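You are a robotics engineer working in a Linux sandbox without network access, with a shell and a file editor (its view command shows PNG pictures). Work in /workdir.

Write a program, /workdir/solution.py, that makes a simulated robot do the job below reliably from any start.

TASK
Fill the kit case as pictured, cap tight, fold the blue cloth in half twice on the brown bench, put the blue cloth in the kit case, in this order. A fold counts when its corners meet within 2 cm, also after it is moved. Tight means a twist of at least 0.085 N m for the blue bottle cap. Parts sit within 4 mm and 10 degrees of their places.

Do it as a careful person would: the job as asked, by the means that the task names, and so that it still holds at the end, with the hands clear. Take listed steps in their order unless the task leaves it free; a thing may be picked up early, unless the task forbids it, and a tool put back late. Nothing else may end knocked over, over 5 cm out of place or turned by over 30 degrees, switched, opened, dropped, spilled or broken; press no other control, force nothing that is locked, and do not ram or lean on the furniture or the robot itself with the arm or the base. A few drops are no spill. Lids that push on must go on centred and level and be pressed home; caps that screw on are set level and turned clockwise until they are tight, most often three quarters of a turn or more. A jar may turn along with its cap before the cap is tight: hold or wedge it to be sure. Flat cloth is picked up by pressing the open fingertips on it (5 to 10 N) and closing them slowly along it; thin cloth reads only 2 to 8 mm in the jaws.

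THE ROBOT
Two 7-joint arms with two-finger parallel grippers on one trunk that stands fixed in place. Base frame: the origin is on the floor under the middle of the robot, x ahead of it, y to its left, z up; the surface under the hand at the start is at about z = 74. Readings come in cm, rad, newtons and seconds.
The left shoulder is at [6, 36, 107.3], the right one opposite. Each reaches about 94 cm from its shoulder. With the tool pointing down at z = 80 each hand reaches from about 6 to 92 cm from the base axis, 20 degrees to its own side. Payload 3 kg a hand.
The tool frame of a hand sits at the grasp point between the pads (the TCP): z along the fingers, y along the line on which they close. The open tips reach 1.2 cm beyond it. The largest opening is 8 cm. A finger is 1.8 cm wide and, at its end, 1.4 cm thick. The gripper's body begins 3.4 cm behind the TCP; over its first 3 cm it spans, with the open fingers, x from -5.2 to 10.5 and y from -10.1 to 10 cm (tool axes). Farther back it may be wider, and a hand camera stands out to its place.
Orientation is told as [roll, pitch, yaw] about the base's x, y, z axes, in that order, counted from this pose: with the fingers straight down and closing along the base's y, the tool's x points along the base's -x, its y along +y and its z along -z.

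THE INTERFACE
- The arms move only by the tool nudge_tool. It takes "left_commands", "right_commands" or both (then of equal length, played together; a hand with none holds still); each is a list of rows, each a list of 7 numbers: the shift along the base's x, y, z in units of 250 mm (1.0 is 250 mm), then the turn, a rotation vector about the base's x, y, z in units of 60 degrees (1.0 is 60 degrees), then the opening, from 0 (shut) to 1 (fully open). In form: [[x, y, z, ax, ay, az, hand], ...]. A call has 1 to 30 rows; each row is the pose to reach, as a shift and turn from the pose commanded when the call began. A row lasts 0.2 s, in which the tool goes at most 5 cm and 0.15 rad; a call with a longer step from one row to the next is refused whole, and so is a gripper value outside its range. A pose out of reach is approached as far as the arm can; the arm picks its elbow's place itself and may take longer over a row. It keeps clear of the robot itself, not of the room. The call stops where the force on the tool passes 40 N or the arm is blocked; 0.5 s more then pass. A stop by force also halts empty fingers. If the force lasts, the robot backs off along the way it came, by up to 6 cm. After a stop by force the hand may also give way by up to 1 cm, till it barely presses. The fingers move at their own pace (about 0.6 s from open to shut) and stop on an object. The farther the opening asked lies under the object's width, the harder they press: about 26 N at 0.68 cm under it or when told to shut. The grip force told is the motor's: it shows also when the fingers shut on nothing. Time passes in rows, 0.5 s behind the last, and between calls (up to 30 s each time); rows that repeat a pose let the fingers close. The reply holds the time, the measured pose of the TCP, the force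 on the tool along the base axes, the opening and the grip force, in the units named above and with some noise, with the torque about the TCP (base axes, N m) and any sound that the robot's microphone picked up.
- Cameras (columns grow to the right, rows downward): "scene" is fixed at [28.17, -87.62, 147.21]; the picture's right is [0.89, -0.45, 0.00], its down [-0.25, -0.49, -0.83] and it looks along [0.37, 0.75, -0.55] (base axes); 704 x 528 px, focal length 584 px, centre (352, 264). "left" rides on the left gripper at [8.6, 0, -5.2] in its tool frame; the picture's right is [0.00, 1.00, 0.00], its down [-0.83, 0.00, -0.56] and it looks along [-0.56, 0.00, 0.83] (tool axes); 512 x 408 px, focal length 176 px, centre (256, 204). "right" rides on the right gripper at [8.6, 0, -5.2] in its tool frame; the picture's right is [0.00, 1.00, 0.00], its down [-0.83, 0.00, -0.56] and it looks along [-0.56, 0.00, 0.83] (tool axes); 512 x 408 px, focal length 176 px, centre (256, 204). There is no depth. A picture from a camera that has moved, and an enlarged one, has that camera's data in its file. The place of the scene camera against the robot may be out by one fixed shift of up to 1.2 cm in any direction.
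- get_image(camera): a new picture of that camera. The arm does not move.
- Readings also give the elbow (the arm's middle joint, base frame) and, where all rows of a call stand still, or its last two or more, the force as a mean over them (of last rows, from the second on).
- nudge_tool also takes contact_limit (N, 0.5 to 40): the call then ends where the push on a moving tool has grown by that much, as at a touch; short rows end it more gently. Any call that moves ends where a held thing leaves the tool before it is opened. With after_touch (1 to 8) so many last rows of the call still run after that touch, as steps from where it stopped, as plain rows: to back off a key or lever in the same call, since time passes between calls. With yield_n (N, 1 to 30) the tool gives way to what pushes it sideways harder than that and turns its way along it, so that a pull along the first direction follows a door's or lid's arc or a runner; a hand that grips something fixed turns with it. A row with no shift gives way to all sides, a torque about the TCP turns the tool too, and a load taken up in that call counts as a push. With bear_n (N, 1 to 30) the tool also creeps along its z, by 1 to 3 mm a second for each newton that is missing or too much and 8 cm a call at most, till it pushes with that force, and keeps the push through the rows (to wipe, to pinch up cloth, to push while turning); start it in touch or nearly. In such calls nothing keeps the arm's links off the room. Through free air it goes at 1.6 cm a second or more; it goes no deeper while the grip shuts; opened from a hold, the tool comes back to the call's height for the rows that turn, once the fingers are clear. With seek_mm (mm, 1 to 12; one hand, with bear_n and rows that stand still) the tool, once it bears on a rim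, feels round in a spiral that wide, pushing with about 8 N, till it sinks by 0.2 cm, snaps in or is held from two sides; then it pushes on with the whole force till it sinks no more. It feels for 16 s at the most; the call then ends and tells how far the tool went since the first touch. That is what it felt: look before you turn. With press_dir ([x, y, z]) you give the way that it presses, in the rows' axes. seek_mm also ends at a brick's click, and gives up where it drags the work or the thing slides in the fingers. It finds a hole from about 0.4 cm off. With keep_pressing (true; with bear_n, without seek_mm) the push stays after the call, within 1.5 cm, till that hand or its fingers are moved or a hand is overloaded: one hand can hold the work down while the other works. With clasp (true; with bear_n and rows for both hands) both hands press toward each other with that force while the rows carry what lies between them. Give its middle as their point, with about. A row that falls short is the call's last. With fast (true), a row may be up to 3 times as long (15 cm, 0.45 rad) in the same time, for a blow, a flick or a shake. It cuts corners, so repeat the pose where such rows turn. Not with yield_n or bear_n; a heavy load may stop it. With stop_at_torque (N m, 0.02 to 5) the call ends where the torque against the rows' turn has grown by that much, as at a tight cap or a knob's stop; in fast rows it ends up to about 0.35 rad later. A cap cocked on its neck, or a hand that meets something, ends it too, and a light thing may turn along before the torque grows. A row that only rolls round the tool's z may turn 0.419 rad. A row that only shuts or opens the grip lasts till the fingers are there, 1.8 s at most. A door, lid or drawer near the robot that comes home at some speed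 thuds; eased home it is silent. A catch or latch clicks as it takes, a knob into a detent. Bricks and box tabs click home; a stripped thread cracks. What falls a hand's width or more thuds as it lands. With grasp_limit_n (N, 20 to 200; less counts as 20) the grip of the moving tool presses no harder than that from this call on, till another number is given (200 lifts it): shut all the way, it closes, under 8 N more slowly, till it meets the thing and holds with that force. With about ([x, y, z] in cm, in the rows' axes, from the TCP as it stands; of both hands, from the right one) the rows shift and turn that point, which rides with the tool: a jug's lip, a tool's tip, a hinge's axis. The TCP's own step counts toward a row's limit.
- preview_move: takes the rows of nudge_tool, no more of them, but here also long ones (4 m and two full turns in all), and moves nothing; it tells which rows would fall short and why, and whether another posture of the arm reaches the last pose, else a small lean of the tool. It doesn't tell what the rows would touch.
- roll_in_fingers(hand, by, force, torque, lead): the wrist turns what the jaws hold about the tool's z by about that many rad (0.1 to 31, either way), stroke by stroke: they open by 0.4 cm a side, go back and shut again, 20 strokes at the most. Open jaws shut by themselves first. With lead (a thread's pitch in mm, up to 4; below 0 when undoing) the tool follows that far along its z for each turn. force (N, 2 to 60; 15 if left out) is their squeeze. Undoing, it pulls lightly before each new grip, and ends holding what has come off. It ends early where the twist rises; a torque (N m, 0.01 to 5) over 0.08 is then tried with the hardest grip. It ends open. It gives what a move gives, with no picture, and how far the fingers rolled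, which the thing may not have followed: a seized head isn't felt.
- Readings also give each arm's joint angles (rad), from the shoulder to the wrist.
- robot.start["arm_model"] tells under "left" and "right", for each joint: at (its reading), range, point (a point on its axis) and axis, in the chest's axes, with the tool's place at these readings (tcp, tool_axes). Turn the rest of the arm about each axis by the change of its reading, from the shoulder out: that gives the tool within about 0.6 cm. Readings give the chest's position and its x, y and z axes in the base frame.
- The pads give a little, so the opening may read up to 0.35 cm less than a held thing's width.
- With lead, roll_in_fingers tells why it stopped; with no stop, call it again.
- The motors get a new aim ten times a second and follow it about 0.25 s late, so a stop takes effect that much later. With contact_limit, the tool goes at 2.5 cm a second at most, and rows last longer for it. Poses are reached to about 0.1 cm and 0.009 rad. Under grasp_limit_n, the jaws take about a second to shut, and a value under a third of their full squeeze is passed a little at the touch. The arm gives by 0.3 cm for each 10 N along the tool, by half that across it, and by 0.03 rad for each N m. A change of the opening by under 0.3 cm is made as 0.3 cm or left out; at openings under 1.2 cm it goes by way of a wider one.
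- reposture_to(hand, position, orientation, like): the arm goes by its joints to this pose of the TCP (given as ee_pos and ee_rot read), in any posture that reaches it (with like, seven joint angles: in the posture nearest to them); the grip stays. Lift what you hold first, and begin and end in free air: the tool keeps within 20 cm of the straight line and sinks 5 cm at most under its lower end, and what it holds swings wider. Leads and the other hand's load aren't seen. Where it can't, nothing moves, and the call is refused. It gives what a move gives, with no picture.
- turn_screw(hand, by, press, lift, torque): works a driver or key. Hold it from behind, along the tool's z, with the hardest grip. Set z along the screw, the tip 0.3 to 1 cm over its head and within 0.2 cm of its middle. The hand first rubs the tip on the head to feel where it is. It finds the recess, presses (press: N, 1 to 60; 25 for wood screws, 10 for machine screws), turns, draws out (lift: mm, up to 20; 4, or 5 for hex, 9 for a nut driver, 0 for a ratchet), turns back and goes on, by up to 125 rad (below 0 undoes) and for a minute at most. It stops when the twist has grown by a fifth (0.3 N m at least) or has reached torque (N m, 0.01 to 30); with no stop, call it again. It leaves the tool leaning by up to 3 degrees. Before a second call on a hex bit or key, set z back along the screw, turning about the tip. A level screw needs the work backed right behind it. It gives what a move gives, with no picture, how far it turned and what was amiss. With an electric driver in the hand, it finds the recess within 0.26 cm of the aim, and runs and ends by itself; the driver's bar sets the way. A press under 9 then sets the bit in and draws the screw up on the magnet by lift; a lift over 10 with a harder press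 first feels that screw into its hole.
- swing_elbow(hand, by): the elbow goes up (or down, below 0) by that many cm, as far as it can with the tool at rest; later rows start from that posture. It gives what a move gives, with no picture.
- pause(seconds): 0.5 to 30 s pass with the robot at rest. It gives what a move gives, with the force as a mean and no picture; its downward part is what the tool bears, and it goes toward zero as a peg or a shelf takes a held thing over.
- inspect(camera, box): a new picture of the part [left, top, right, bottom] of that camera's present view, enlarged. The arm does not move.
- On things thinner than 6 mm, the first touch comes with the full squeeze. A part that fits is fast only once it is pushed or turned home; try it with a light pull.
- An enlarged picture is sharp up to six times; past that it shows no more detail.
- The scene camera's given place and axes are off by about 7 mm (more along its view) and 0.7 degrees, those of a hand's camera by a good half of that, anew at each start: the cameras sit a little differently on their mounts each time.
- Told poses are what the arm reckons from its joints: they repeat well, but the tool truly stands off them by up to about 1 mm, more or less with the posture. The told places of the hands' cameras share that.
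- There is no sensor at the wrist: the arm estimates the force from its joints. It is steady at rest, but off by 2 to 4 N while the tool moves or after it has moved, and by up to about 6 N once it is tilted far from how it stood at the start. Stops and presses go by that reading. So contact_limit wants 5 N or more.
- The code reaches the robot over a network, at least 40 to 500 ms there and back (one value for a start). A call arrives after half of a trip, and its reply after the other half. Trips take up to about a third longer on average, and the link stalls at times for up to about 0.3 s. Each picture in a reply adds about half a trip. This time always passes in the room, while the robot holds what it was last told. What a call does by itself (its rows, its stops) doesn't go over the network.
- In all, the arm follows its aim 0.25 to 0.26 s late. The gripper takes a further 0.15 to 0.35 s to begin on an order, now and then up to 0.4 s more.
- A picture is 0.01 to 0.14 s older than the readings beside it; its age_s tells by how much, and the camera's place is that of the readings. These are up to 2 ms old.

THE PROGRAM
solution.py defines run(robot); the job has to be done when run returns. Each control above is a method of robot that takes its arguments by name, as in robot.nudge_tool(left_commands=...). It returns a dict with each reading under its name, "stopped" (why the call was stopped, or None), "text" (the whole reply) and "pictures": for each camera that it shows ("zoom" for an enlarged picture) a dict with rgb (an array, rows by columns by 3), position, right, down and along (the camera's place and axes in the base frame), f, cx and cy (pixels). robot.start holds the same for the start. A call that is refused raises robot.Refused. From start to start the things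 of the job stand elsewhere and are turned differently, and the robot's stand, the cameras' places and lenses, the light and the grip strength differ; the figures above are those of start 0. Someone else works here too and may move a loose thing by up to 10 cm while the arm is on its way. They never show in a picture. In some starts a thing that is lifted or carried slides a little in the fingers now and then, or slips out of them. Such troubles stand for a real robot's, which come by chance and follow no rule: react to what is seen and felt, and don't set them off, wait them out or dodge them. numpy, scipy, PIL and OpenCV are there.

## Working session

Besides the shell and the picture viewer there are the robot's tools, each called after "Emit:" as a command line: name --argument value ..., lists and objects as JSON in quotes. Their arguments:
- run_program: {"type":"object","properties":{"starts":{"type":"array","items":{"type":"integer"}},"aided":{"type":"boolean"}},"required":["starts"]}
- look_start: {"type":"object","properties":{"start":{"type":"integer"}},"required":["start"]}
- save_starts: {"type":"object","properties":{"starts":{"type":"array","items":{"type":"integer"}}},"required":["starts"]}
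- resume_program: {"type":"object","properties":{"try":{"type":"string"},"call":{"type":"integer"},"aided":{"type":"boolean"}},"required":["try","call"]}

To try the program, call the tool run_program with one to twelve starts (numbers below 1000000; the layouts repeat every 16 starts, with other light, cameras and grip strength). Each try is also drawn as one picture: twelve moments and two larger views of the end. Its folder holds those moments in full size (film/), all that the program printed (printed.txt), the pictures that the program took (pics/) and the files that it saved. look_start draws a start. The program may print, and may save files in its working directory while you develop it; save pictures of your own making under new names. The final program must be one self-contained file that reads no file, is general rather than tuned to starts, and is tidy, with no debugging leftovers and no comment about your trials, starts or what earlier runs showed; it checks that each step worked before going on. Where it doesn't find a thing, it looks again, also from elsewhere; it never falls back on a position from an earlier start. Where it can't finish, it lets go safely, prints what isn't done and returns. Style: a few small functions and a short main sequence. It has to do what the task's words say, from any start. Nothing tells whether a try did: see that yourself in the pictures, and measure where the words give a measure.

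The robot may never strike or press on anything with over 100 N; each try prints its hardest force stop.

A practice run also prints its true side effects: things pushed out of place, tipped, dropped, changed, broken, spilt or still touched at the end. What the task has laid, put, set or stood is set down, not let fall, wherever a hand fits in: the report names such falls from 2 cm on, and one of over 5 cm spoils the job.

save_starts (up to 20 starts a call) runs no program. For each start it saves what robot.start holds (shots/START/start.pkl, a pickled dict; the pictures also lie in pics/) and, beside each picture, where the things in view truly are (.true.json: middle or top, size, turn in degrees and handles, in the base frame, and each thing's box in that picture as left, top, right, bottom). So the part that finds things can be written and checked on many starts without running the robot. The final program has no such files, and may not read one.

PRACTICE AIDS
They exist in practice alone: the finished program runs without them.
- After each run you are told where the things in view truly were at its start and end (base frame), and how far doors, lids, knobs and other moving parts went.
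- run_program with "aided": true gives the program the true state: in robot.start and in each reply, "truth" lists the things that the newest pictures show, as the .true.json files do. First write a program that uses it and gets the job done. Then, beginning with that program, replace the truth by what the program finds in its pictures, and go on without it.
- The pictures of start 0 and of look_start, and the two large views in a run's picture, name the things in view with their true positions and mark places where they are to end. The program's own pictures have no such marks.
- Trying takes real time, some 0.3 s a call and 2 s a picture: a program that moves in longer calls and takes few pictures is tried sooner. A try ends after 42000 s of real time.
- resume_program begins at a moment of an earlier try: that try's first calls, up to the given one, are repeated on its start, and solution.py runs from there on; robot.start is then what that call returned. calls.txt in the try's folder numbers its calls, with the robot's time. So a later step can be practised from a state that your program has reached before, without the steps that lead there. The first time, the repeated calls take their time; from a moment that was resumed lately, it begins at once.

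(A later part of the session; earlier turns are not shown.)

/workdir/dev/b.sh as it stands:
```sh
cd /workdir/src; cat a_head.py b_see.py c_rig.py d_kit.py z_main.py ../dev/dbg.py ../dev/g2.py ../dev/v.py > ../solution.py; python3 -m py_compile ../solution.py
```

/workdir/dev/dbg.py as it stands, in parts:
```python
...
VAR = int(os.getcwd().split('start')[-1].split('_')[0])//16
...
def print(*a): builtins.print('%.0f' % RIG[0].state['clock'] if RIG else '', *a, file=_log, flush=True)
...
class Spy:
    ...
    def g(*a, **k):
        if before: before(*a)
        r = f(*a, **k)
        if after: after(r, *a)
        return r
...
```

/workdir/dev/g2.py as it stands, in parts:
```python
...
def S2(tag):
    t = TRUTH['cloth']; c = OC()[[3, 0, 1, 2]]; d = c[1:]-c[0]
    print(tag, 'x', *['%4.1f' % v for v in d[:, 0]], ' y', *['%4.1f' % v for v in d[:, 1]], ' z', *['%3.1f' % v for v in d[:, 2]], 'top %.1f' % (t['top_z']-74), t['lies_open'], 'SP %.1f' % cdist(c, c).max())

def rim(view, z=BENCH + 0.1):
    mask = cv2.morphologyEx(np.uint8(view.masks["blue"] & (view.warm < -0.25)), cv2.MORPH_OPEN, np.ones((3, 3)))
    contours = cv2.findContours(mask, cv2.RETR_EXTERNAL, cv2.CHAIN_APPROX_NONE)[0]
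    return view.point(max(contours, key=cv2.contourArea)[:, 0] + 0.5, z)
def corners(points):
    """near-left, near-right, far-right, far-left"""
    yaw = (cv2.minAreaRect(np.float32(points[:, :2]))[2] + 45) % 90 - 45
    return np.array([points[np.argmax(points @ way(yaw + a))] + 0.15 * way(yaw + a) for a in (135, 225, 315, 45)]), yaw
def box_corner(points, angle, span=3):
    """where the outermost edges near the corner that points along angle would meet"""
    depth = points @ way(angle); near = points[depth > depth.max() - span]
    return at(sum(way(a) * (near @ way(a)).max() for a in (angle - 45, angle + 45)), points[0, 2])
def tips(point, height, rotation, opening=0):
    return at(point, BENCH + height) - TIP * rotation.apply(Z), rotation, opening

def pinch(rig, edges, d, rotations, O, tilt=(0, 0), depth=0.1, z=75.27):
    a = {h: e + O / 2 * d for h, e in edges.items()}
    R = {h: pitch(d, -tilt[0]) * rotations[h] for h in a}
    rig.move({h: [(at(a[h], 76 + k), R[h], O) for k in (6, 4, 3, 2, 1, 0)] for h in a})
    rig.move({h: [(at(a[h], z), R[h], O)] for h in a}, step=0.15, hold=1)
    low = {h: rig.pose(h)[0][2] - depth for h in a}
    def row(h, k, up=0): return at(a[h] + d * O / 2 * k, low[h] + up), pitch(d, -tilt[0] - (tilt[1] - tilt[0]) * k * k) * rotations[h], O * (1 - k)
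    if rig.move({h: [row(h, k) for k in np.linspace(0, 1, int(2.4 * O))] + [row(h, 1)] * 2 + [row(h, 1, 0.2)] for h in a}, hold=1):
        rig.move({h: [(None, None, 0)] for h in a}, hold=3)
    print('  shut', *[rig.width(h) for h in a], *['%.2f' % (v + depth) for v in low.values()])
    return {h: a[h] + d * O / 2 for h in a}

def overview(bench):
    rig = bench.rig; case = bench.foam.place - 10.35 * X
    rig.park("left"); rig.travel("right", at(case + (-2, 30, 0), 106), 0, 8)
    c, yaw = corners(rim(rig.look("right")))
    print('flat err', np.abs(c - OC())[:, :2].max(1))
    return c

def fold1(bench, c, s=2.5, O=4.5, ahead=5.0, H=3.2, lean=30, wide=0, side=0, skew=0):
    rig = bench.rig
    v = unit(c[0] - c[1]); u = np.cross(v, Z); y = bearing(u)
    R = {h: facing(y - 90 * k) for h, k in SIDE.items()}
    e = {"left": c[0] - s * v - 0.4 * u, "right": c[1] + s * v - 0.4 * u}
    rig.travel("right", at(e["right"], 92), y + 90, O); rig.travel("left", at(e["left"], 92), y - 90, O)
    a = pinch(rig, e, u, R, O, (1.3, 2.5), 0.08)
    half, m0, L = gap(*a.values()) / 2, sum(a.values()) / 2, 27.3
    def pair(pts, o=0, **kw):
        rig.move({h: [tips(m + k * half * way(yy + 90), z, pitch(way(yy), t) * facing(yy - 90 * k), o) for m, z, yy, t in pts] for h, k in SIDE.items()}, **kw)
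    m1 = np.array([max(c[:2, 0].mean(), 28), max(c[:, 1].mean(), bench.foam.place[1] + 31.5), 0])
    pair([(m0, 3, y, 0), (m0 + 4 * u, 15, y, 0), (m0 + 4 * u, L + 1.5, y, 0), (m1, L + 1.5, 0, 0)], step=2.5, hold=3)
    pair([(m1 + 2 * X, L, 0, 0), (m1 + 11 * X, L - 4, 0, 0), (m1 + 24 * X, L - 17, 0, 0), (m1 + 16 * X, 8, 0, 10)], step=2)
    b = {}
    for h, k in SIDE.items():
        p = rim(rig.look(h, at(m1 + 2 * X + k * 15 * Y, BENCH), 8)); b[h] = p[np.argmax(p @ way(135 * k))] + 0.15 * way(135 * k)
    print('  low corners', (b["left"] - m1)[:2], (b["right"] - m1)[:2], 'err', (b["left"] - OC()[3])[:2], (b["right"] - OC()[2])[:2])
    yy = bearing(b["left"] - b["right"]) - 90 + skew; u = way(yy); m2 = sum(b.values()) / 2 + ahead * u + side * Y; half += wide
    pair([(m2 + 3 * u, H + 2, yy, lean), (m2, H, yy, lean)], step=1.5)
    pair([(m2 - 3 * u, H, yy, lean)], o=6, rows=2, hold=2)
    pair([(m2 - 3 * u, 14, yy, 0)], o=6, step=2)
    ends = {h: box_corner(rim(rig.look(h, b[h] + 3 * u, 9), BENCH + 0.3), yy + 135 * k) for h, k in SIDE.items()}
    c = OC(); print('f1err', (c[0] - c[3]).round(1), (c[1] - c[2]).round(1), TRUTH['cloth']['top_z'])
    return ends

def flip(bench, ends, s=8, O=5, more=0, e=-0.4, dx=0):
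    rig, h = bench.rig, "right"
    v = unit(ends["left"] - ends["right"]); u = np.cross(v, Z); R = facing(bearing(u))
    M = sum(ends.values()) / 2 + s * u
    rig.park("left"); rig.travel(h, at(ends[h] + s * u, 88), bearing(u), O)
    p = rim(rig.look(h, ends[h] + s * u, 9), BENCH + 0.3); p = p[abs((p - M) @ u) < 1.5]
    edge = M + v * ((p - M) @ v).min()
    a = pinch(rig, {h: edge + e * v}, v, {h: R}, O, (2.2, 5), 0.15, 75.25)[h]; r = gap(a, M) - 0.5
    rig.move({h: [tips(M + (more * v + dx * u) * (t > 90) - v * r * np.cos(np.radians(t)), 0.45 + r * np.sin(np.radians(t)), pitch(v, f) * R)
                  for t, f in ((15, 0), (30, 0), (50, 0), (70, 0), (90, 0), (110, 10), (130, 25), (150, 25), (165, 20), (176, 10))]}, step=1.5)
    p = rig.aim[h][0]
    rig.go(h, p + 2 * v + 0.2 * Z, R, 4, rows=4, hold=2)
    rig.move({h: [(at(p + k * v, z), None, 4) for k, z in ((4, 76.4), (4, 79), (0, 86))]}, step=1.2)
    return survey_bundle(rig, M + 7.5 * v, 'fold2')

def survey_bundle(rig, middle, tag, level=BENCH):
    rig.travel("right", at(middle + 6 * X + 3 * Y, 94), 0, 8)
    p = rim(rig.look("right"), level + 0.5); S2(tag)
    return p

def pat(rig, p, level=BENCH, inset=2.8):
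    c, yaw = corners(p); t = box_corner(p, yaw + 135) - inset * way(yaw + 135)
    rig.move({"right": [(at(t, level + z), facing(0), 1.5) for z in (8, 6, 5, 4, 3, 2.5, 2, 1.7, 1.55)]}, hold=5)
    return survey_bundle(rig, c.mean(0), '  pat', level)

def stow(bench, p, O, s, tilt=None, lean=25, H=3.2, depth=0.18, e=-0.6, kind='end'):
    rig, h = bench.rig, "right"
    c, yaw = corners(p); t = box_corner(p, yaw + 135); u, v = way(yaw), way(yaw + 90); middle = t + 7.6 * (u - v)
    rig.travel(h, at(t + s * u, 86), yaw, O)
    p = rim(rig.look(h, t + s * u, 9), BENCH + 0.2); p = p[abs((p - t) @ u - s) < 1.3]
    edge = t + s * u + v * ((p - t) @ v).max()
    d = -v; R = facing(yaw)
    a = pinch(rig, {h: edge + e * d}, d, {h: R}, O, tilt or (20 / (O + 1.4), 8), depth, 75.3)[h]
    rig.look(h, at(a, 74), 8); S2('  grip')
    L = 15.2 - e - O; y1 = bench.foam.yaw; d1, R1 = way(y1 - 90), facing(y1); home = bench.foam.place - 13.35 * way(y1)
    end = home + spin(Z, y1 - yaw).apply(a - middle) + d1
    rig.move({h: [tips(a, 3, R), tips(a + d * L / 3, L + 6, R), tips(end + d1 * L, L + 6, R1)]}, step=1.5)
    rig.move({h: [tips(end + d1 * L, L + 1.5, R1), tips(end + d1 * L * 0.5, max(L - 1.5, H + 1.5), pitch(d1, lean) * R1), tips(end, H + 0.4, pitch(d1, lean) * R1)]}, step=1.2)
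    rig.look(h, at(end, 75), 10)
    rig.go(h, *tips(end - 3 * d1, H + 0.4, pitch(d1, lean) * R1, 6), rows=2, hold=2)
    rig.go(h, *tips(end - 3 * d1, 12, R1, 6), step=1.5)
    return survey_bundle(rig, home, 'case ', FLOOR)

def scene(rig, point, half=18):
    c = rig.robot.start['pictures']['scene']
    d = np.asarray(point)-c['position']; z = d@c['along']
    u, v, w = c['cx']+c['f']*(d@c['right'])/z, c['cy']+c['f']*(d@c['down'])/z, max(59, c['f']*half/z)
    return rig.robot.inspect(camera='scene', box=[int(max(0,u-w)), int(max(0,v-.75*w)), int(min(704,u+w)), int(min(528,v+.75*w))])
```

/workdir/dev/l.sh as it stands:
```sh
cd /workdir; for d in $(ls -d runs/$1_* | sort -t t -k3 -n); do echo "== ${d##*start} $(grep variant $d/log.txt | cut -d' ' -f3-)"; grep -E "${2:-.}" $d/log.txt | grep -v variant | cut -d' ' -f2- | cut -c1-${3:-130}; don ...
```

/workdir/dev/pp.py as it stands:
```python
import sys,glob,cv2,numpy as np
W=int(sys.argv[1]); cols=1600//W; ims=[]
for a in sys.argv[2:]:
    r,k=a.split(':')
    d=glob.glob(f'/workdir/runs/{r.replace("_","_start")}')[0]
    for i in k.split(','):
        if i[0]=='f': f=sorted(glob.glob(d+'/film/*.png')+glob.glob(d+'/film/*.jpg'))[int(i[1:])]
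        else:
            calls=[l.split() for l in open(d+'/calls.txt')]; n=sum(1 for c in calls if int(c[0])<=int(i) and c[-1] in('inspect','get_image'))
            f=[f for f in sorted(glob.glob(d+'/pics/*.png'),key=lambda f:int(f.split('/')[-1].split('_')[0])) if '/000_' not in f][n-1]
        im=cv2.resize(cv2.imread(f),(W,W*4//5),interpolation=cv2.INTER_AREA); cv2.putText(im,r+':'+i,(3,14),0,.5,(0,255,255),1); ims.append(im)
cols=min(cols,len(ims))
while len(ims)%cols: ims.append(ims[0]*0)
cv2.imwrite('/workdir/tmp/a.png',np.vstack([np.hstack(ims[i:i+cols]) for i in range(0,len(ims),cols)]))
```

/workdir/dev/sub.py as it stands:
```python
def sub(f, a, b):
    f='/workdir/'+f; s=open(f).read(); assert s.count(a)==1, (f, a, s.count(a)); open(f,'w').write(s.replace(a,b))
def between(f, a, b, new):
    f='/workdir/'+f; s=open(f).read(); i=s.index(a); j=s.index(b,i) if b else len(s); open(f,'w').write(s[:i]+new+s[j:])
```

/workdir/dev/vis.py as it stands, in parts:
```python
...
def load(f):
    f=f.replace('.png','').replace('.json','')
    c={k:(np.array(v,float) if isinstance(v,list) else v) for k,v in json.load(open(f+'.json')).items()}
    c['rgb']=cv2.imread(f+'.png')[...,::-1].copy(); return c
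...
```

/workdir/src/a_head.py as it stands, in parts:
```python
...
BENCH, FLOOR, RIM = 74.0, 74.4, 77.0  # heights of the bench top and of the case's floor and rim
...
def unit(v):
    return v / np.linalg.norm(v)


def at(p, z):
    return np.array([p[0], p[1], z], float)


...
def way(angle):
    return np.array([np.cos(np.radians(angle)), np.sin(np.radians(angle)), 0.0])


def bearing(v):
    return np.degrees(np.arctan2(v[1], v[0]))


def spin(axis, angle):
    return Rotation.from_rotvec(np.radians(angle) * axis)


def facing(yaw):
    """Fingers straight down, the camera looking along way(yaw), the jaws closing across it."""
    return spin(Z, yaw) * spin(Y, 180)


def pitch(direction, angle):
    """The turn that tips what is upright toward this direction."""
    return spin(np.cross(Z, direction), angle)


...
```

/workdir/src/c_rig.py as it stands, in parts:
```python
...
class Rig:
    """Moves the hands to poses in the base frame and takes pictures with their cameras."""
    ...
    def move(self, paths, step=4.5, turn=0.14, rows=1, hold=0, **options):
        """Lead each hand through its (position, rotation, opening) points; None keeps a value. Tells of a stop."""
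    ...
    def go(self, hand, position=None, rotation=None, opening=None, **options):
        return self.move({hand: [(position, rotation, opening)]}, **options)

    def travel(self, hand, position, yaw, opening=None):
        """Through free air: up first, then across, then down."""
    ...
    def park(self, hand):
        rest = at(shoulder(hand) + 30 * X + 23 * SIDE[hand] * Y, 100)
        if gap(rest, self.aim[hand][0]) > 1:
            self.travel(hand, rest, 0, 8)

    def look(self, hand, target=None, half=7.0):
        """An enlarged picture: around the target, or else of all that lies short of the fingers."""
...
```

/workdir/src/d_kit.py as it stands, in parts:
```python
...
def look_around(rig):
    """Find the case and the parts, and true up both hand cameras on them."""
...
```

```bash
sh /workdir/dev/l.sh 038 'shut|f1err|SP|STOP|inner|reach'
```

```text
== 0 {'skew': -1, 'side': 0.1} {} (4.7, 3.5)
  shut 0.22 0.22 75.29 75.35
f1err [-0.8 -0.8  0. ] [0.8 0.1 0.1] 75.9
  shut 0.36 75.38
fold2 x -1.0  0.3 -0.6  y -0.5  0.6 -0.5  z 0.1 1.0 1.0 top 4.1 0.26 SP 1.9
  pat x -1.0  0.2 -0.6  y -0.5  0.6 -0.5  z 0.0 0.7 0.8 top 4.1 0.26 SP 1.8
  shut 0.41 75.44
  grip x -1.2 -0.2 -2.2  y -1.0  0.5 -1.3  z 0.4 0.6 2.2 top 3.7 0.24 SP 3.4
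case  x -1.5 -1.1 -1.7  y -0.4  1.0  0.7  z 0.0 0.0 0.7 top 4.3 0.24 SP 2.0
  pat x -1.3 -1.0 -1.5  y -0.4  1.0  0.6  z 0.0 0.0 0.3 top 4.3 0.24 SP 1.6
0 inner edge height 0.07 [-0.5, 1.3, 1.6]
3 inner edge height 0.14 [-0.2, 1.4, 2.5]
6 inner edge height 0.25 [0.1, -0.3, 1.4]
10 inner edge height 0.30 [1.6, -0.2, 0.3]
15 inner edge height 0.46 [-0.2, -1.1, 1.9]
22 inner edge height 0.61 [0.7, -1.6, 2.5]
30 inner edge height 0.78 [0.4, -2.7, 2.3]
-6 inner edge height 0.21 [-0.8, 2.0, 1.8]
-15 inner edge height 0.43 [-1.0, 2.3, 0.3]
0 inner edge height 0.06 [0.9, 1.8, 1.6]
== 16 {'skew': -1, 'side': 0.1} {} (4.7, 5.5)
  shut 0.21 0.21 75.31 75.28
f1err [ 0.2 -0.2  0.3] [0.5 0.9 0.1] 75.6
  shut 0.38 75.32
fold2 x -0.1  0.3  0.1  y  0.2  0.0 -0.5  z 0.0 0.7 0.8 top 2.8 0.27 SP 1.1
  pat x -0.2  0.2  0.1  y  0.2  0.0 -0.5  z 0.1 0.6 0.6 top 2.8 0.27 SP 0.9
  shut 1.08 75.35
  grip x -0.6  0.2 -0.4  y  0.7 -0.8 -0.7  z 1.0 3.5 3.4 top 4.3 0.24 SP 3.6
case  x -0.7  3.3  1.9  y  0.3  3.8  3.3  z 0.0 0.0 0.0 top 3.3 0.29 SP 5.3
  pat x -0.7  3.3  1.9  y  0.3  3.8  3.3  z 0.0 0.0 0.0 top 3.4 0.29 SP 5.3
== 32 {'skew': -1, 'side': 0.1} {} (4.7, 7.5)
  shut 0.19 0.04 75.33 75.35
== 48 {'skew': -1, 'side': 0.1} {} (6.7, 3.5)
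  shut 0.22 0.22 75.35 75.29
f1err [-1.  -0.4  0.1] [0.2 0.5 0.2] 75.9
  shut 0.42 75.37
fold2 x -1.2 -0.8 -0.8  y -0.2 -0.2 -0.7  z 0.0 0.9 0.9 top 2.6 0.26 SP 1.4
  pat x -1.2 -1.0 -0.8  y -0.2 -0.1 -0.8  z 0.0 0.7 0.7 top 2.6 0.26 SP 1.3
  shut 0.64 75.41
  grip x -1.0 -0.7 -1.2  y -0.4  0.9 -0.5  z 0.3 1.5 4.3 top 4.7 0.22 SP 4.5
case  x -2.0 -2.1 -2.4  y  0.8  0.4  0.2  z 0.0 0.2 1.1 top 4.8 0.24 SP 2.6
  pat x -2.8 -3.1 -3.1  y  0.3 -0.2 -0.9  z 0.0 0.1 0.2 top 3.7 0.25 SP 3.2
== 64 {'skew': -1, 'side': 0.1} {} (6.7, 5.5)
  shut 0.22 0.22 75.28 75.34
f1err [-0.5 -0.4  0. ] [0.8 0.5 0.2] 75.8
  shut 0.65 75.42
fold2 x -0.6  4.3 -3.8  y -0.2  0.4 -17.8  z 0.0 1.7 0.0 top 4.2 0.35 SP 20.0
  pat x -0.7  4.3 -3.8  y -0.2  0.4 -17.8  z 0.0 1.7 0.0 top 4.2 0.35 SP 20.0
  shut 0.5 75.47
  grip x -0.2  4.7 -3.2  y  0.9 -1.5 -16.7  z 0.0 1.9 0.0 top 4.9 0.33 SP 17.9
case  x -2.0  2.7 -5.3  y  4.6  3.8 -3.2  z -0.1 2.5 3.4 top 4.6 0.29 SP 10.7
  pat x -2.0  2.7 -5.3  y  4.6  3.8 -3.2  z -0.1 2.5 3.4 top 4.6 0.29 SP 10.7
== 80 {'skew': -1, 'side': 0.1} {} (6.7, 7.5)
  shut 0.21 0.21 75.30 75.34
f1err [-2.1 -0.6  0.1] [-0.4  0.2  0. ] 75.8
  shut 0.38 75.38
fold2 x -2.2 -1.9 -1.2  y -0.6 -0.5 -1.0  z 0.0 1.6 1.0 top 2.9 0.26 SP 2.5
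  pat x -2.2 -2.1 -1.3  y -0.7 -0.3 -1.0  z 0.0 1.0 0.6 top 2.9 0.27 SP 2.3
  shut 0.7 75.45
  grip x -1.8 -1.6 -1.6  y  1.2  1.8  1.2  z 1.3 2.3 2.8 top 3.2 0.22 SP 3.4
case  x -2.1 -2.5 -2.5  y  0.6  0.8 -0.5  z 0.0 0.5 0.6 top 2.4 0.26 SP 2.7
  pat x -2.2 -2.5 -2.6  y  0.5  0.7 -0.6  z 0.0 0.5 0.6 top 2.5 0.26 SP 2.7
== 100 {'skew': -1, 'side': 0.1} {} (4.7, 3.5)
  shut 0.22 0.23 75.30 75.32
f1err [-0.7 -0.4  0. ] [0.5 0.3 0.1] 75.9
  shut 0.38 75.38
fold2 x -1.0 -0.3 -0.4  y -0.2 -0.2 -0.9  z 0.0 0.9 0.9 top 3.0 0.27 SP 1.3
  pat x -1.1 -0.4 -0.4  y -0.2 -0.2 -0.9  z 0.0 0.7 0.8 top 3.0 0.27 SP 1.3
  shut 0.42 75.46
  grip x -0.7 -0.5 -0.5  y -1.2 -0.9 -0.8  z 1.1 2.8 3.1 top 3.4 0.24 SP 3.2
case  x  2.0  3.0  2.8  y  4.4  5.8  5.3  z 0.3 0.4 0.6 top 5.8 0.21 SP 6.5
  pat x  2.0  3.0  2.8  y  4.8  6.2  5.8  z 0.1 0.1 0.3 top 5.9 0.21 SP 6.9
== 116 {'skew': -1, 'side': 0.1} {} (4.7, 5.5)
  shut 0.22 0.22 75.27 75.34
f1err [-0.2 -0.9  0.4] [1.4 0.1 0.2] 75.8
  shut 0.2 75.42
fold2 x -0.4  4.2 -5.6  y -0.7 -0.4 -16.7  z 0.2 2.8 0.0 top 3.8 0.35 SP 19.2
  pat x -0.6  4.5 -5.6  y -0.7 -1.8 -16.7  z 0.0 2.6 0.0 top 3.8 0.35 SP 18.2
  shut 0.22 75.47
  grip x  0.4  4.1 -5.4  y -1.9 -2.7 -13.8  z 1.9 3.7 0.0 top 4.0 0.3 SP 15.1
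case  x -3.8  0.1  0.2  y 10.3 10.3 -1.2  z 0.2 3.5 -0.1 top 6.1 0.24 SP 12.2
  pat x -3.8  0.0  0.2  y 10.3 10.3 -1.2  z 0.2 2.8 -0.1 top 6.1 0.24 SP 12.2
== 132 {'skew': -1, 'side': 0.1} {} (4.7, 7.5)
  shut 0.23 0.23 75.34 75.29
f1err [-1.2 -0.5  0. ] [0.4 0.3 0.2] 76.0
  shut 0.42 75.38
fold2 x -1.5 -0.9 -1.0  y -0.4 -0.4 -0.9  z 0.0 1.0 1.2 top 2.7 0.27 SP 1.8
  pat x -1.5 -1.0 -1.1  y -0.4 -0.3 -0.8  z 0.0 0.7 0.7 top 2.7 0.27 SP 1.6
  shut 0.27 75.45
  grip x -0.9 -0.3 -1.3  y  0.8  0.8 -0.1  z 0.0 1.2 2.6 top 3.7 0.25 SP 2.9
case  x -1.7 -1.7 -2.0  y  8.4  8.3  7.9  z 0.1 0.5 0.6 top 4.2 0.27 SP 8.6
  pat x -1.7 -1.8 -2.0  y  8.4  8.3  7.8  z 0.1 0.5 0.7 top 4.1 0.27 SP 8.6
== 148 {'skew': -1, 'side': 0.1} {} (6.7, 3.5)
STOP #40 stopped in row 4 (left hand): the force on the tool passed its limit at 47 N (the readings are from after the stop); the 
  shut 0.24 0.24 75.31 75.32
f1err [-0.9 -0.7  0. ] [1.  0.1 0.1] 75.9
  shut 0.38 75.40
fold2 x -1.2  0.1 -0.5  y -0.6  0.0 -1.0  z 0.0 1.0 1.0 top 4.3 0.27 SP 1.7
  pat x -1.2  0.1 -0.5  y -0.6  0.0 -1.0  z 0.0 0.7 0.9 top 4.3 0.27 SP 1.6
  shut 0.41 75.45
  grip x -0.9  0.1 -0.7  y  0.1  0.2  1.3  z 2.1 1.2 3.8 top 4.4 0.22 SP 4.1
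case  x -3.3 -1.6 -2.2  y -2.4 -1.4 -0.3  z 1.1 0.2 1.4 top 3.7 0.24 SP 4.2
  pat x -3.6 -1.9 -2.3  y -2.6 -0.7 -0.5  z 0.5 0.0 0.2 top 3.8 0.24 SP 4.5
== 164 {'skew': -1, 'side': 0.1} {} (6.7, 5.5)
  shut 0.23 0.2 75.28 75.31
f1err [-1.  -0.7  0. ] [ 0.6 -0.2  0.1] 75.8
  shut 0.35 75.36
fold2 x -1.6 -0.3 -0.8  y -0.4  0.3 -0.9  z 0.0 0.9 1.0 top 3.0 0.27 SP 1.7
  pat x -1.7 -0.4 -0.8  y -0.4  0.3 -0.9  z 0.0 0.6 0.8 top 3.0 0.27 SP 1.7
  shut 0.97 75.42
  grip x -2.2 -0.1 -2.2  y  0.1 -1.9 -2.6  z 0.9 2.6 3.5 top 4.9 0.23 SP 4.9
case  x -1.5 -0.1 -1.0  y  0.2  0.7  0.3  z 0.0 0.8 0.8 top 3.2 0.26 SP 1.7
  pat x -1.6 -0.4 -1.0  y  0.1  0.7  0.2  z 0.0 0.5 0.6 top 3.0 0.26 SP 1.6
== 180 {'skew': -1, 'side': 0.1} {} (6.7, 7.5)
  shut 0.22 0.18 75.31 75.31
f1err [-1.4 -0.5  0.1] [0.2 0.  0.2] 75.9
  shut 0.18 75.40
fold2 x -1.9  2.0 -3.0  y -0.5  1.0 -17.5  z 0.0 2.8 0.0 top 4.3 0.32 SP 19.4
  pat x -1.9  2.7 -3.0  y -0.5 -0.5 -17.5  z 0.0 2.7 0.0 top 4.3 0.32 SP 18.1
  shut 0.55 75.44
  grip x -1.7  2.0 -5.1  y  0.7 -3.5 -14.8  z -0.6 3.4 -0.6 top 4.4 0.28 SP 15.9
case  x -1.8  5.8  0.2  y -0.2 -0.8 -11.2  z 0.0 3.2 0.1 top 4.2 0.28 SP 12.2
  pat x -1.8  5.6  0.2  y -0.2 -0.6 -11.2  z 0.0 3.1 0.1 top 4.2 0.28 SP 12.3
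```

```bash
cd /workdir; cat > dev/v.py <<'EOF'

def run(robot):
    import re
    rig = Rig(robot); rig.park("left")
    rig.travel("right", at((26, 12), 92), 90); robot.get_image(camera="right")
    rig.travel("right", at((24, 0), 84), 90); robot.get_image(camera="right")
    rig.travel("right", at((26, 12), 92), 90)
    p0, r0, _ = rig.aim["right"]
    for E in (20, 25, 30):
      for yaw in (90, 45):
        out = []; d = way(yaw - 90)
        for t, depth in ((20, 1.5), (30, 1.9), (45, 2), (60, 1.5)):
            R = pitch(d, -t) * facing(yaw); p = np.array([E - 1, 12, 74 - depth]) - R.apply((0, 4, 1.2))
            rows = [np.r_[(q - p0) / 25, (R * r0.inv()).as_rotvec() * 3 / np.pi, 1].tolist() for q in (p + 12 * Z, p)]
            tx = robot.preview_move(right_commands=rows)["text"]
            m = re.findall(r'row (\d): ([^;]*); short by ([\d.]+) cm and ([\d.]+)', tx)
            out.append('%d:%s' % (t, ','.join('%s%s%s/%s' % (a, 'B' if 'body' in b else b[:12], c, e) for a, b, c, e in m) or 'ok'))
        builtins.print(E, yaw, ' '.join(out))
EOF
sh dev/b.sh
```

```text
(no output)
```

Emit:
run_program --starts '[14]' --aided true

```text
start 14: the program ran to its end; ended at 20 s after 30 calls; force stops 0; side effects: none; picture: runs/039_start14/film.png
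truly, at the start (base frame, cm): silver dip bottle middle [62.7, 29.0, 77.6], turned -15.0 degrees; red polish pot middle [58.5, 36.8, 76.1], turned 177.0 degrees; round brush middle [51.0, 27.1, 79.2], turned 98.0 degrees; blue bottle cap middle [31.4, 29.9, 74.8], turned -59.0 degrees; white pot lid middle [40.1, 24.7, 74.5], turned -43.0 degrees; blue cloth middle [43.3, 0.8, 74.0], its own corners [[28.4, 17.2, 74.1], [27.0, -13.0, 74.1], [57.3, -15.0, 74.1], [58.7, 15.3, 74.1]], 100% lying open; brown bench top [54.0, -2.0, 74.0], turned -90.0 degrees; kit case top [36.0, -32.0, 74.4], turned -90.0 degrees; care kit leaflet middle [70.1, -4.0, 87.3], turned -90.0 degrees; kit case middle [39.0, -32.0, 75.5], turned -90.0 degrees; brush block middle [51.0, 27.1, 75.2], turned -82.0 degrees
truly, at the end (base frame, cm): silver dip bottle middle [62.7, 29.0, 77.6], turned -15.0 degrees; red polish pot middle [58.5, 36.8, 76.1], turned 177.0 degrees; round brush middle [51.0, 27.1, 79.2], turned 98.0 degrees; blue bottle cap middle [31.4, 29.9, 74.8], turned -59.0 degrees; white pot lid middle [40.1, 24.7, 74.5], turned -43.0 degrees; blue cloth middle [43.3, 0.8, 74.0], its own corners [[28.4, 17.2, 74.1], [27.0, -13.0, 74.1], [57.3, -15.0, 74.1], [58.7, 15.3, 74.1]], 100% lying open; brown bench top [54.0, -2.0, 74.0], turned -90.0 degrees; kit case top [36.0, -32.0, 74.4], turned -90.0 degrees; brush block middle [51.0, 27.1, 75.2], turned -82.0 degrees
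20 90 20:ok 30:2B1.2/0.0 45:2B2.9/0.0 60:2B4.5/0.0
20 45 20:ok 30:1the arm woul0.7/0.087 45:1the arm woul2.7/0.419 60:1the arm woul3.8/0.663
25 90 20:ok 30:2B0.6/0.0 45:2B2.9/0.0 60:2B4.4/0.0
25 45 20:ok 30:ok 45:1the arm woul1.3/0.314 60:1the arm woul1.8/0.611
30 90 20:ok 30:ok 45:ok 60:2B1.9/0.0
30 45 20:ok 30:ok 45:ok 60:1the arm woul2.0/0.506
```

```bash
cd /workdir; python3 - <<'EOF'
import cv2,glob,numpy as np
fs=sorted(glob.glob('runs/039_start14/pics/*.png')); print(fs)
cv2.imwrite('tmp/a.png',np.hstack([cv2.resize(cv2.imread(f),(768,612)) for f in fs[-2:]]))
EOF
```

```text
['runs/039_start14/pics/000_left.png', 'runs/039_start14/pics/000_right.png', 'runs/039_start14/pics/000_scene.png', 'runs/039_start14/pics/004_right.png', 'runs/039_start14/pics/006_right.png']
```

View /workdir/tmp/a.png

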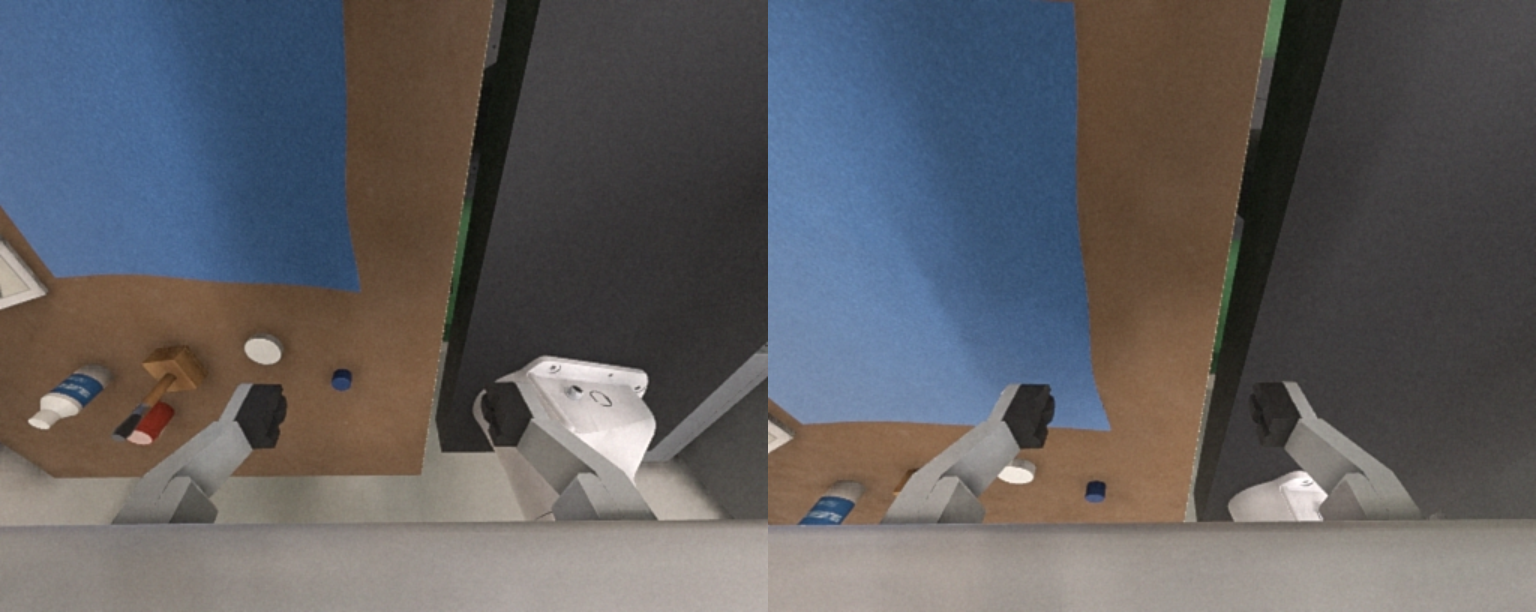

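```bash
cd /workdir; python3 - <<'EOF'
import cv2,json,numpy as np
L=[]
for n in ('004','006'):
    im=cv2.imread(f'runs/039_start14/pics/{n}_right.png').astype(float); c=json.load(open(f'runs/039_start14/pics/{n}_right.json'))
    row=im[108:113].mean(0); g=row.sum(1)
    print([(i,int(g[i])) for i in range(305,350,1)])
    L.append(c)
def ray(c,u): return np.array(c['position']), (u-c['cx'])/c['f']*np.array(c['right'])+(110.5-c['cy'])/c['f']*np.array(c['down'])+np.array(c['along'])
import pickle; pickle.dump(L,open('tmp/L.pkl','wb'))
for c in L:
    print([ (u, round(float((lambda p,r:p[0]+r[0]*(74-p[2])/r[2])(*ray(c,u))),1)) for u in range(305,350,5)])
EOF
```

```text
[(305, 232), (306, 237), (307, 241), (308, 242), (309, 236), (310, 235), (311, 256), (312, 285), (313, 159), (314, 131), (315, 118), (316, 113), (317, 132), (318, 124), (319, 76), (320, 57), (321, 52), (322, 51), (323, 63), (324, 63), (325, 59), (326, 50), (327, 58), (328, 64), (329, 65), (330, 62), (331, 70), (332, 72), (333, 65), (334, 68), (335, 91), (336, 173), (337, 204), (338, 197), (339, 192), (340, 194), (341, 194), (342, 196), (343, 184), (344, 190), (345, 193), (346, 193), (347, 194), (348, 195), (349, 189)]
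[(305, 242), (306, 230), (307, 228), (308, 235), (309, 233), (310, 242), (311, 238), (312, 237), (313, 239), (314, 242), (315, 245), (316, 273), (317, 189), (318, 81), (319, 70), (320, 79), (321, 80), (322, 79), (323, 79), (324, 65), (325, 57), (326, 60), (327, 62), (328, 63), (329, 63), (330, 63), (331, 61), (332, 56), (333, 58), (334, 63), (335, 69), (336, 70), (337, 69), (338, 72), (339, 73), (340, 71), (341, 68), (342, 76), (343, 82), (344, 71), (345, 72), (346, 72), (347, 71), (348, 76), (349, 76)]
[(305, 20.1), (310, 19.5), (315, 18.9), (320, 18.3), (325, 17.7), (330, 17.2), (335, 16.6), (340, 16.0), (345, 15.4)]
[(305, 20.1), (310, 19.7), (315, 19.4), (320, 19.0), (325, 18.6), (330, 18.2), (335, 17.8), (340, 17.5), (345, 17.1)]
```

```bash
cd /workdir; python3 - <<'EOF'
import cv2,json,numpy as np
for v in (40,110,180,230):
  A=[];B=[]
  for n in ('004','006'):
    im=cv2.imread(f'runs/039_start14/pics/{n}_right.png').astype(float); c=json.load(open(f'runs/039_start14/pics/{n}_right.json'))
    row=im[v-1:v+2].mean(0); g=row.sum(1); w=(row[:,2]-row[:,0])/g
    i=max(i for i in range(280,420) if g[i]<110); u1=i+.5+(120-g[i])/(g[i+1]-g[i]+1e-6)*0+.5
    u0=max(i for i in range(280,420) if w[i]>.12 and g[i]>170 and row[i,2]>row[i,1])+1
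    for L,u in((A,u1),(B,u0)):
        p=np.array(c['position']); r=(u-c['cx'])/c['f']*np.array(c['right'])+(v+.5-c['cy'])/c['f']*np.array(c['down'])+np.array(c['along'])
        L.append((p[0]+r[0]*(74-p[2])/r[2], r[0]/r[2]))
  for L in (A,B):
    h=(L[0][0]-L[1][0])/(L[1][1]-L[0][1]); print(v,np.round(L,2).tolist(),'x %.1f z %.1f'%(L[0][0]+h*L[0][1],74+h))
EOF
python3 dev/pp.py 800 039_14:f11 035_215:f3
```

```text
40 [[16.53, 0.4], [16.47, 0.5]] x 16.8 z 74.6
40 [[19.37, 0.28], [19.28, 0.31]] x 20.1 z 76.6
110 [[16.45, 0.4], [16.46, 0.5]] x 16.4 z 74.0
110 [[19.27, 0.28], [19.14, 0.32]] x 20.2 z 77.4
180 [[16.34, 0.41], [16.43, 0.5]] x 15.9 z 73.0
180 [[19.26, 0.28], [19.21, 0.32]] x 19.8 z 75.8
230 [[16.27, 0.41], [16.34, 0.51]] x 16.0 z 73.3
230 [[19.11, 0.29], [19.25, 0.31]] x 17.5 z 68.3
```

View /workdir/tmp/a.png

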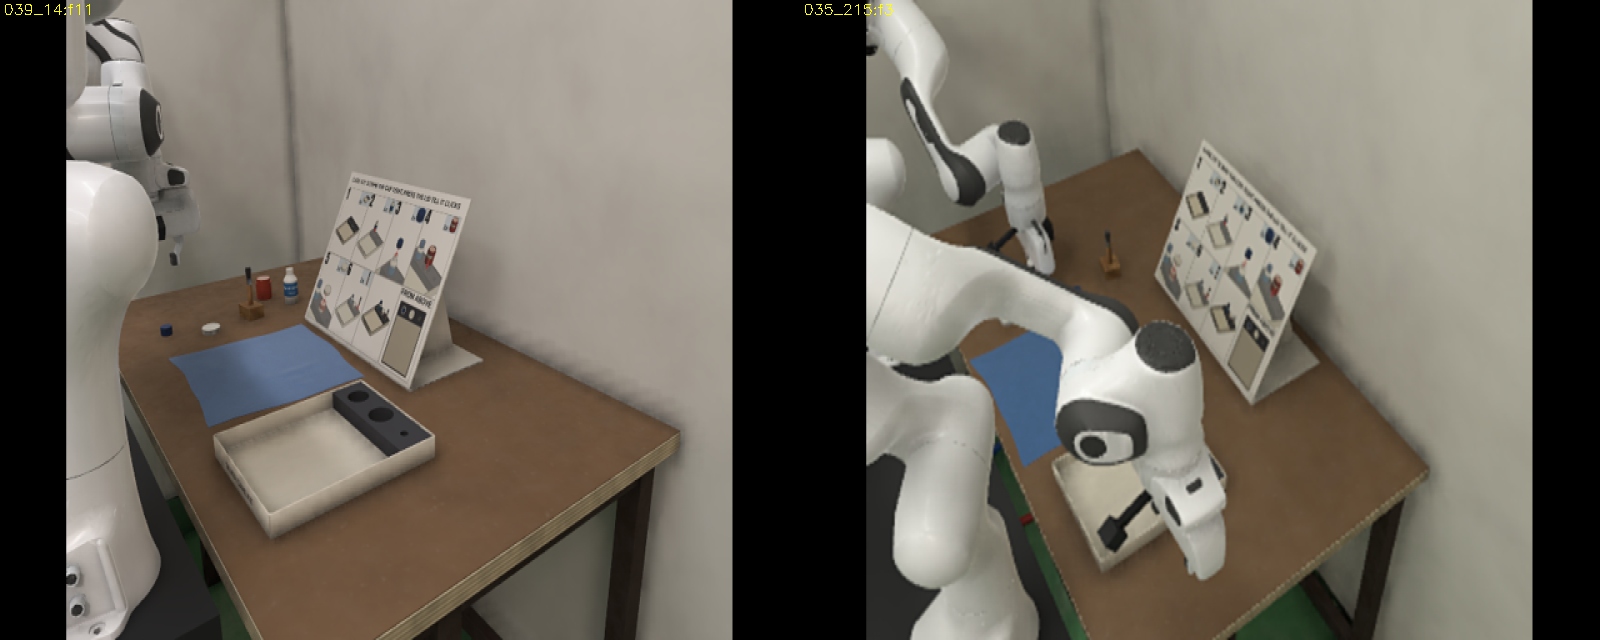

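```bash
cd /workdir/dev; python3 - <<'EOF'
from sub import *
sub('dev/g2.py','def row(h, k, up=0): return at(a[h] + d * O / 2 * k, low[h] + up)','def row(h, k, up=0, lag=0): return at(a[h] + d * max(O / 2 * k - lag, 0), low[h] + up)')
sub('dev/g2.py','[row(h, k) for k in np.linspace','[row(h, k, 0, 0.2) for k in np.linspace')
sub('dev/g2.py','wide=0, side=0, skew=0):','wide=0, side=0, skew=0, rel=0, e0=-0.4):')
sub('dev/g2.py','''e = {"left": c[0] - s * v - 0.4 * u, "right": c[1] + s * v - 0.4 * u}''','''e = {"left": c[0] - s * v + e0 * u, "right": c[1] + s * v + e0 * u}''')
sub('dev/g2.py','(1.3, 2.5), 0.08)','(2, 5), 0.1)')
sub('dev/g2.py','''    pair([(m2 - 3 * u, H, yy, lean)], o=6, rows=2, hold=2)
    pair([(m2 - 3 * u, 14, yy, 0)], o=6, step=2)''','''    if rel: pair([(m2, H, yy, lean)], o=rel)
    if rel < 5: pair([(m2 - (3 - rel / 2) * u, H, yy, lean)], o=6, rows=2, hold=2)
    pair([(m2 - 3 * u, 14, yy, 0)], o=6, step=2)''')
sub('dev/g2.py','''    rig, h = bench.rig, "right"
    v = unit(ends''','''    rig, h = bench.rig, "left"
    v = unit(ends''')
sub('dev/g2.py','rig.park("left"); rig.travel(h, at(ends[h] + s * u, 88), bearing(u), O)','rig.park("right"); rig.travel(h, at(ends["right"] + s * u, 88), bearing(u), O)')
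sub('dev/g2.py','rig.look(h, ends[h] + s * u, 9)','rig.look(h, ends["right"] + s * u, 9)')
sub('dev/g2.py','(2.2, 5), 0.15','(3, 9), 0.22')
sub('dev/g2.py','''    return survey_bundle(rig, M + 7.5 * v, 'fold2')''','''    rig.park("left")
    return survey_bundle(rig, M + 7.5 * v, 'fold2')''')
between('dev/g2.py','def stow(','def scene','''def stow(bench, p, O, s, tilt=None, lean=25, H=3.2, depth=0.25, e=-0.5):
    rig, h = bench.rig, "right"
    c, yaw = corners(p); t = box_corner(p, yaw + 135); u, v = way(yaw), way(yaw + 90); middle = t + 7.6 * (u - v)
    turn = 0 if s else 45; d = way(yaw + turn - 90); R = facing(yaw + turn); t = t + s * u
    rig.travel(h, at(t + 3 * way(yaw + turn), 86), yaw + turn, O)
    p = rim(rig.look(h, t, 7), BENCH + 0.2)
    if turn: t = box_corner(p, yaw + 135)
    p = p[abs((p - t) @ way(yaw + turn)) < 1.3]
    edge = t + d * ((p - t) @ d).min()
    a = pinch(rig, {h: edge + e * d}, d, {h: R}, O, tilt or (20 / (O + 1.4), 8), depth, 75.3)[h]
    rig.look(h, at(a, 74), 8); S2('  grip')
    L = (20.5 if turn else 15.2) - e - O; y1 = bench.foam.yaw; d1, R1 = way(y1 + turn - 90), facing(y1 + turn); home = bench.foam.place - 13.35 * way(y1)
    end = home + spin(Z, y1 - yaw).apply(a - middle) + d1
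    rig.move({h: [tips(a, 3, R), tips(a + d * L / 3, L + 6, R), tips(end + d1 * (L - 1), L + 6, R1)]}, step=1.5); scene(rig, rig.aim[h][0] - 9 * Z)
    rig.move({h: [tips(end + d1 * (L - 1), L + 1.5, R1), tips(end + d1 * L * 0.5, max(0.85 * L, H + 1.5), pitch(d1, lean) * R1), tips(end, H + 0.4, pitch(d1, lean) * R1)]}, step=1.2)
    rig.look(h, at(end, 75), 10)
    rig.go(h, opening=2)
    rig.go(h, *tips(end - 2 * d1, H + 0.4, pitch(d1, lean) * R1, 6), rows=2, hold=2)
    rig.go(h, *tips(end - 3 * d1, 12, R1, 6), step=1.5)
    return survey_bundle(rig, home, 'case ', FLOOR)

''')
EOF
cat > v.py <<'EOF'

def run(robot):
    rig = Rig(robot); bench = look_around(rig)
    f1, f2, st = F1[VAR % len(F1)], F2[VAR % len(F2)], ST[VAR % len(ST)]; print('variant', f1, f2, st)
    try:
        p = pat(rig, flip(bench, fold1(bench, overview(bench), **f1), **f2))
        pat(rig, stow(bench, p, *st), FLOOR)
    except ValueError as e: print('CRASH', e)
F1 = [dict(rel=2, ahead=4.6), dict(rel=2, ahead=4.6, skew=-4, wide=.3, side=.1), dict(rel=6, ahead=4.6, lean=15, H=3.5, skew=-2)]
F2 = [{}]
ST = [(O, 0, t) for O in (5, 7) for t in ((3.5, 9), (5, 14))]
EOF
sh b.sh
```

```text
(no output)
```

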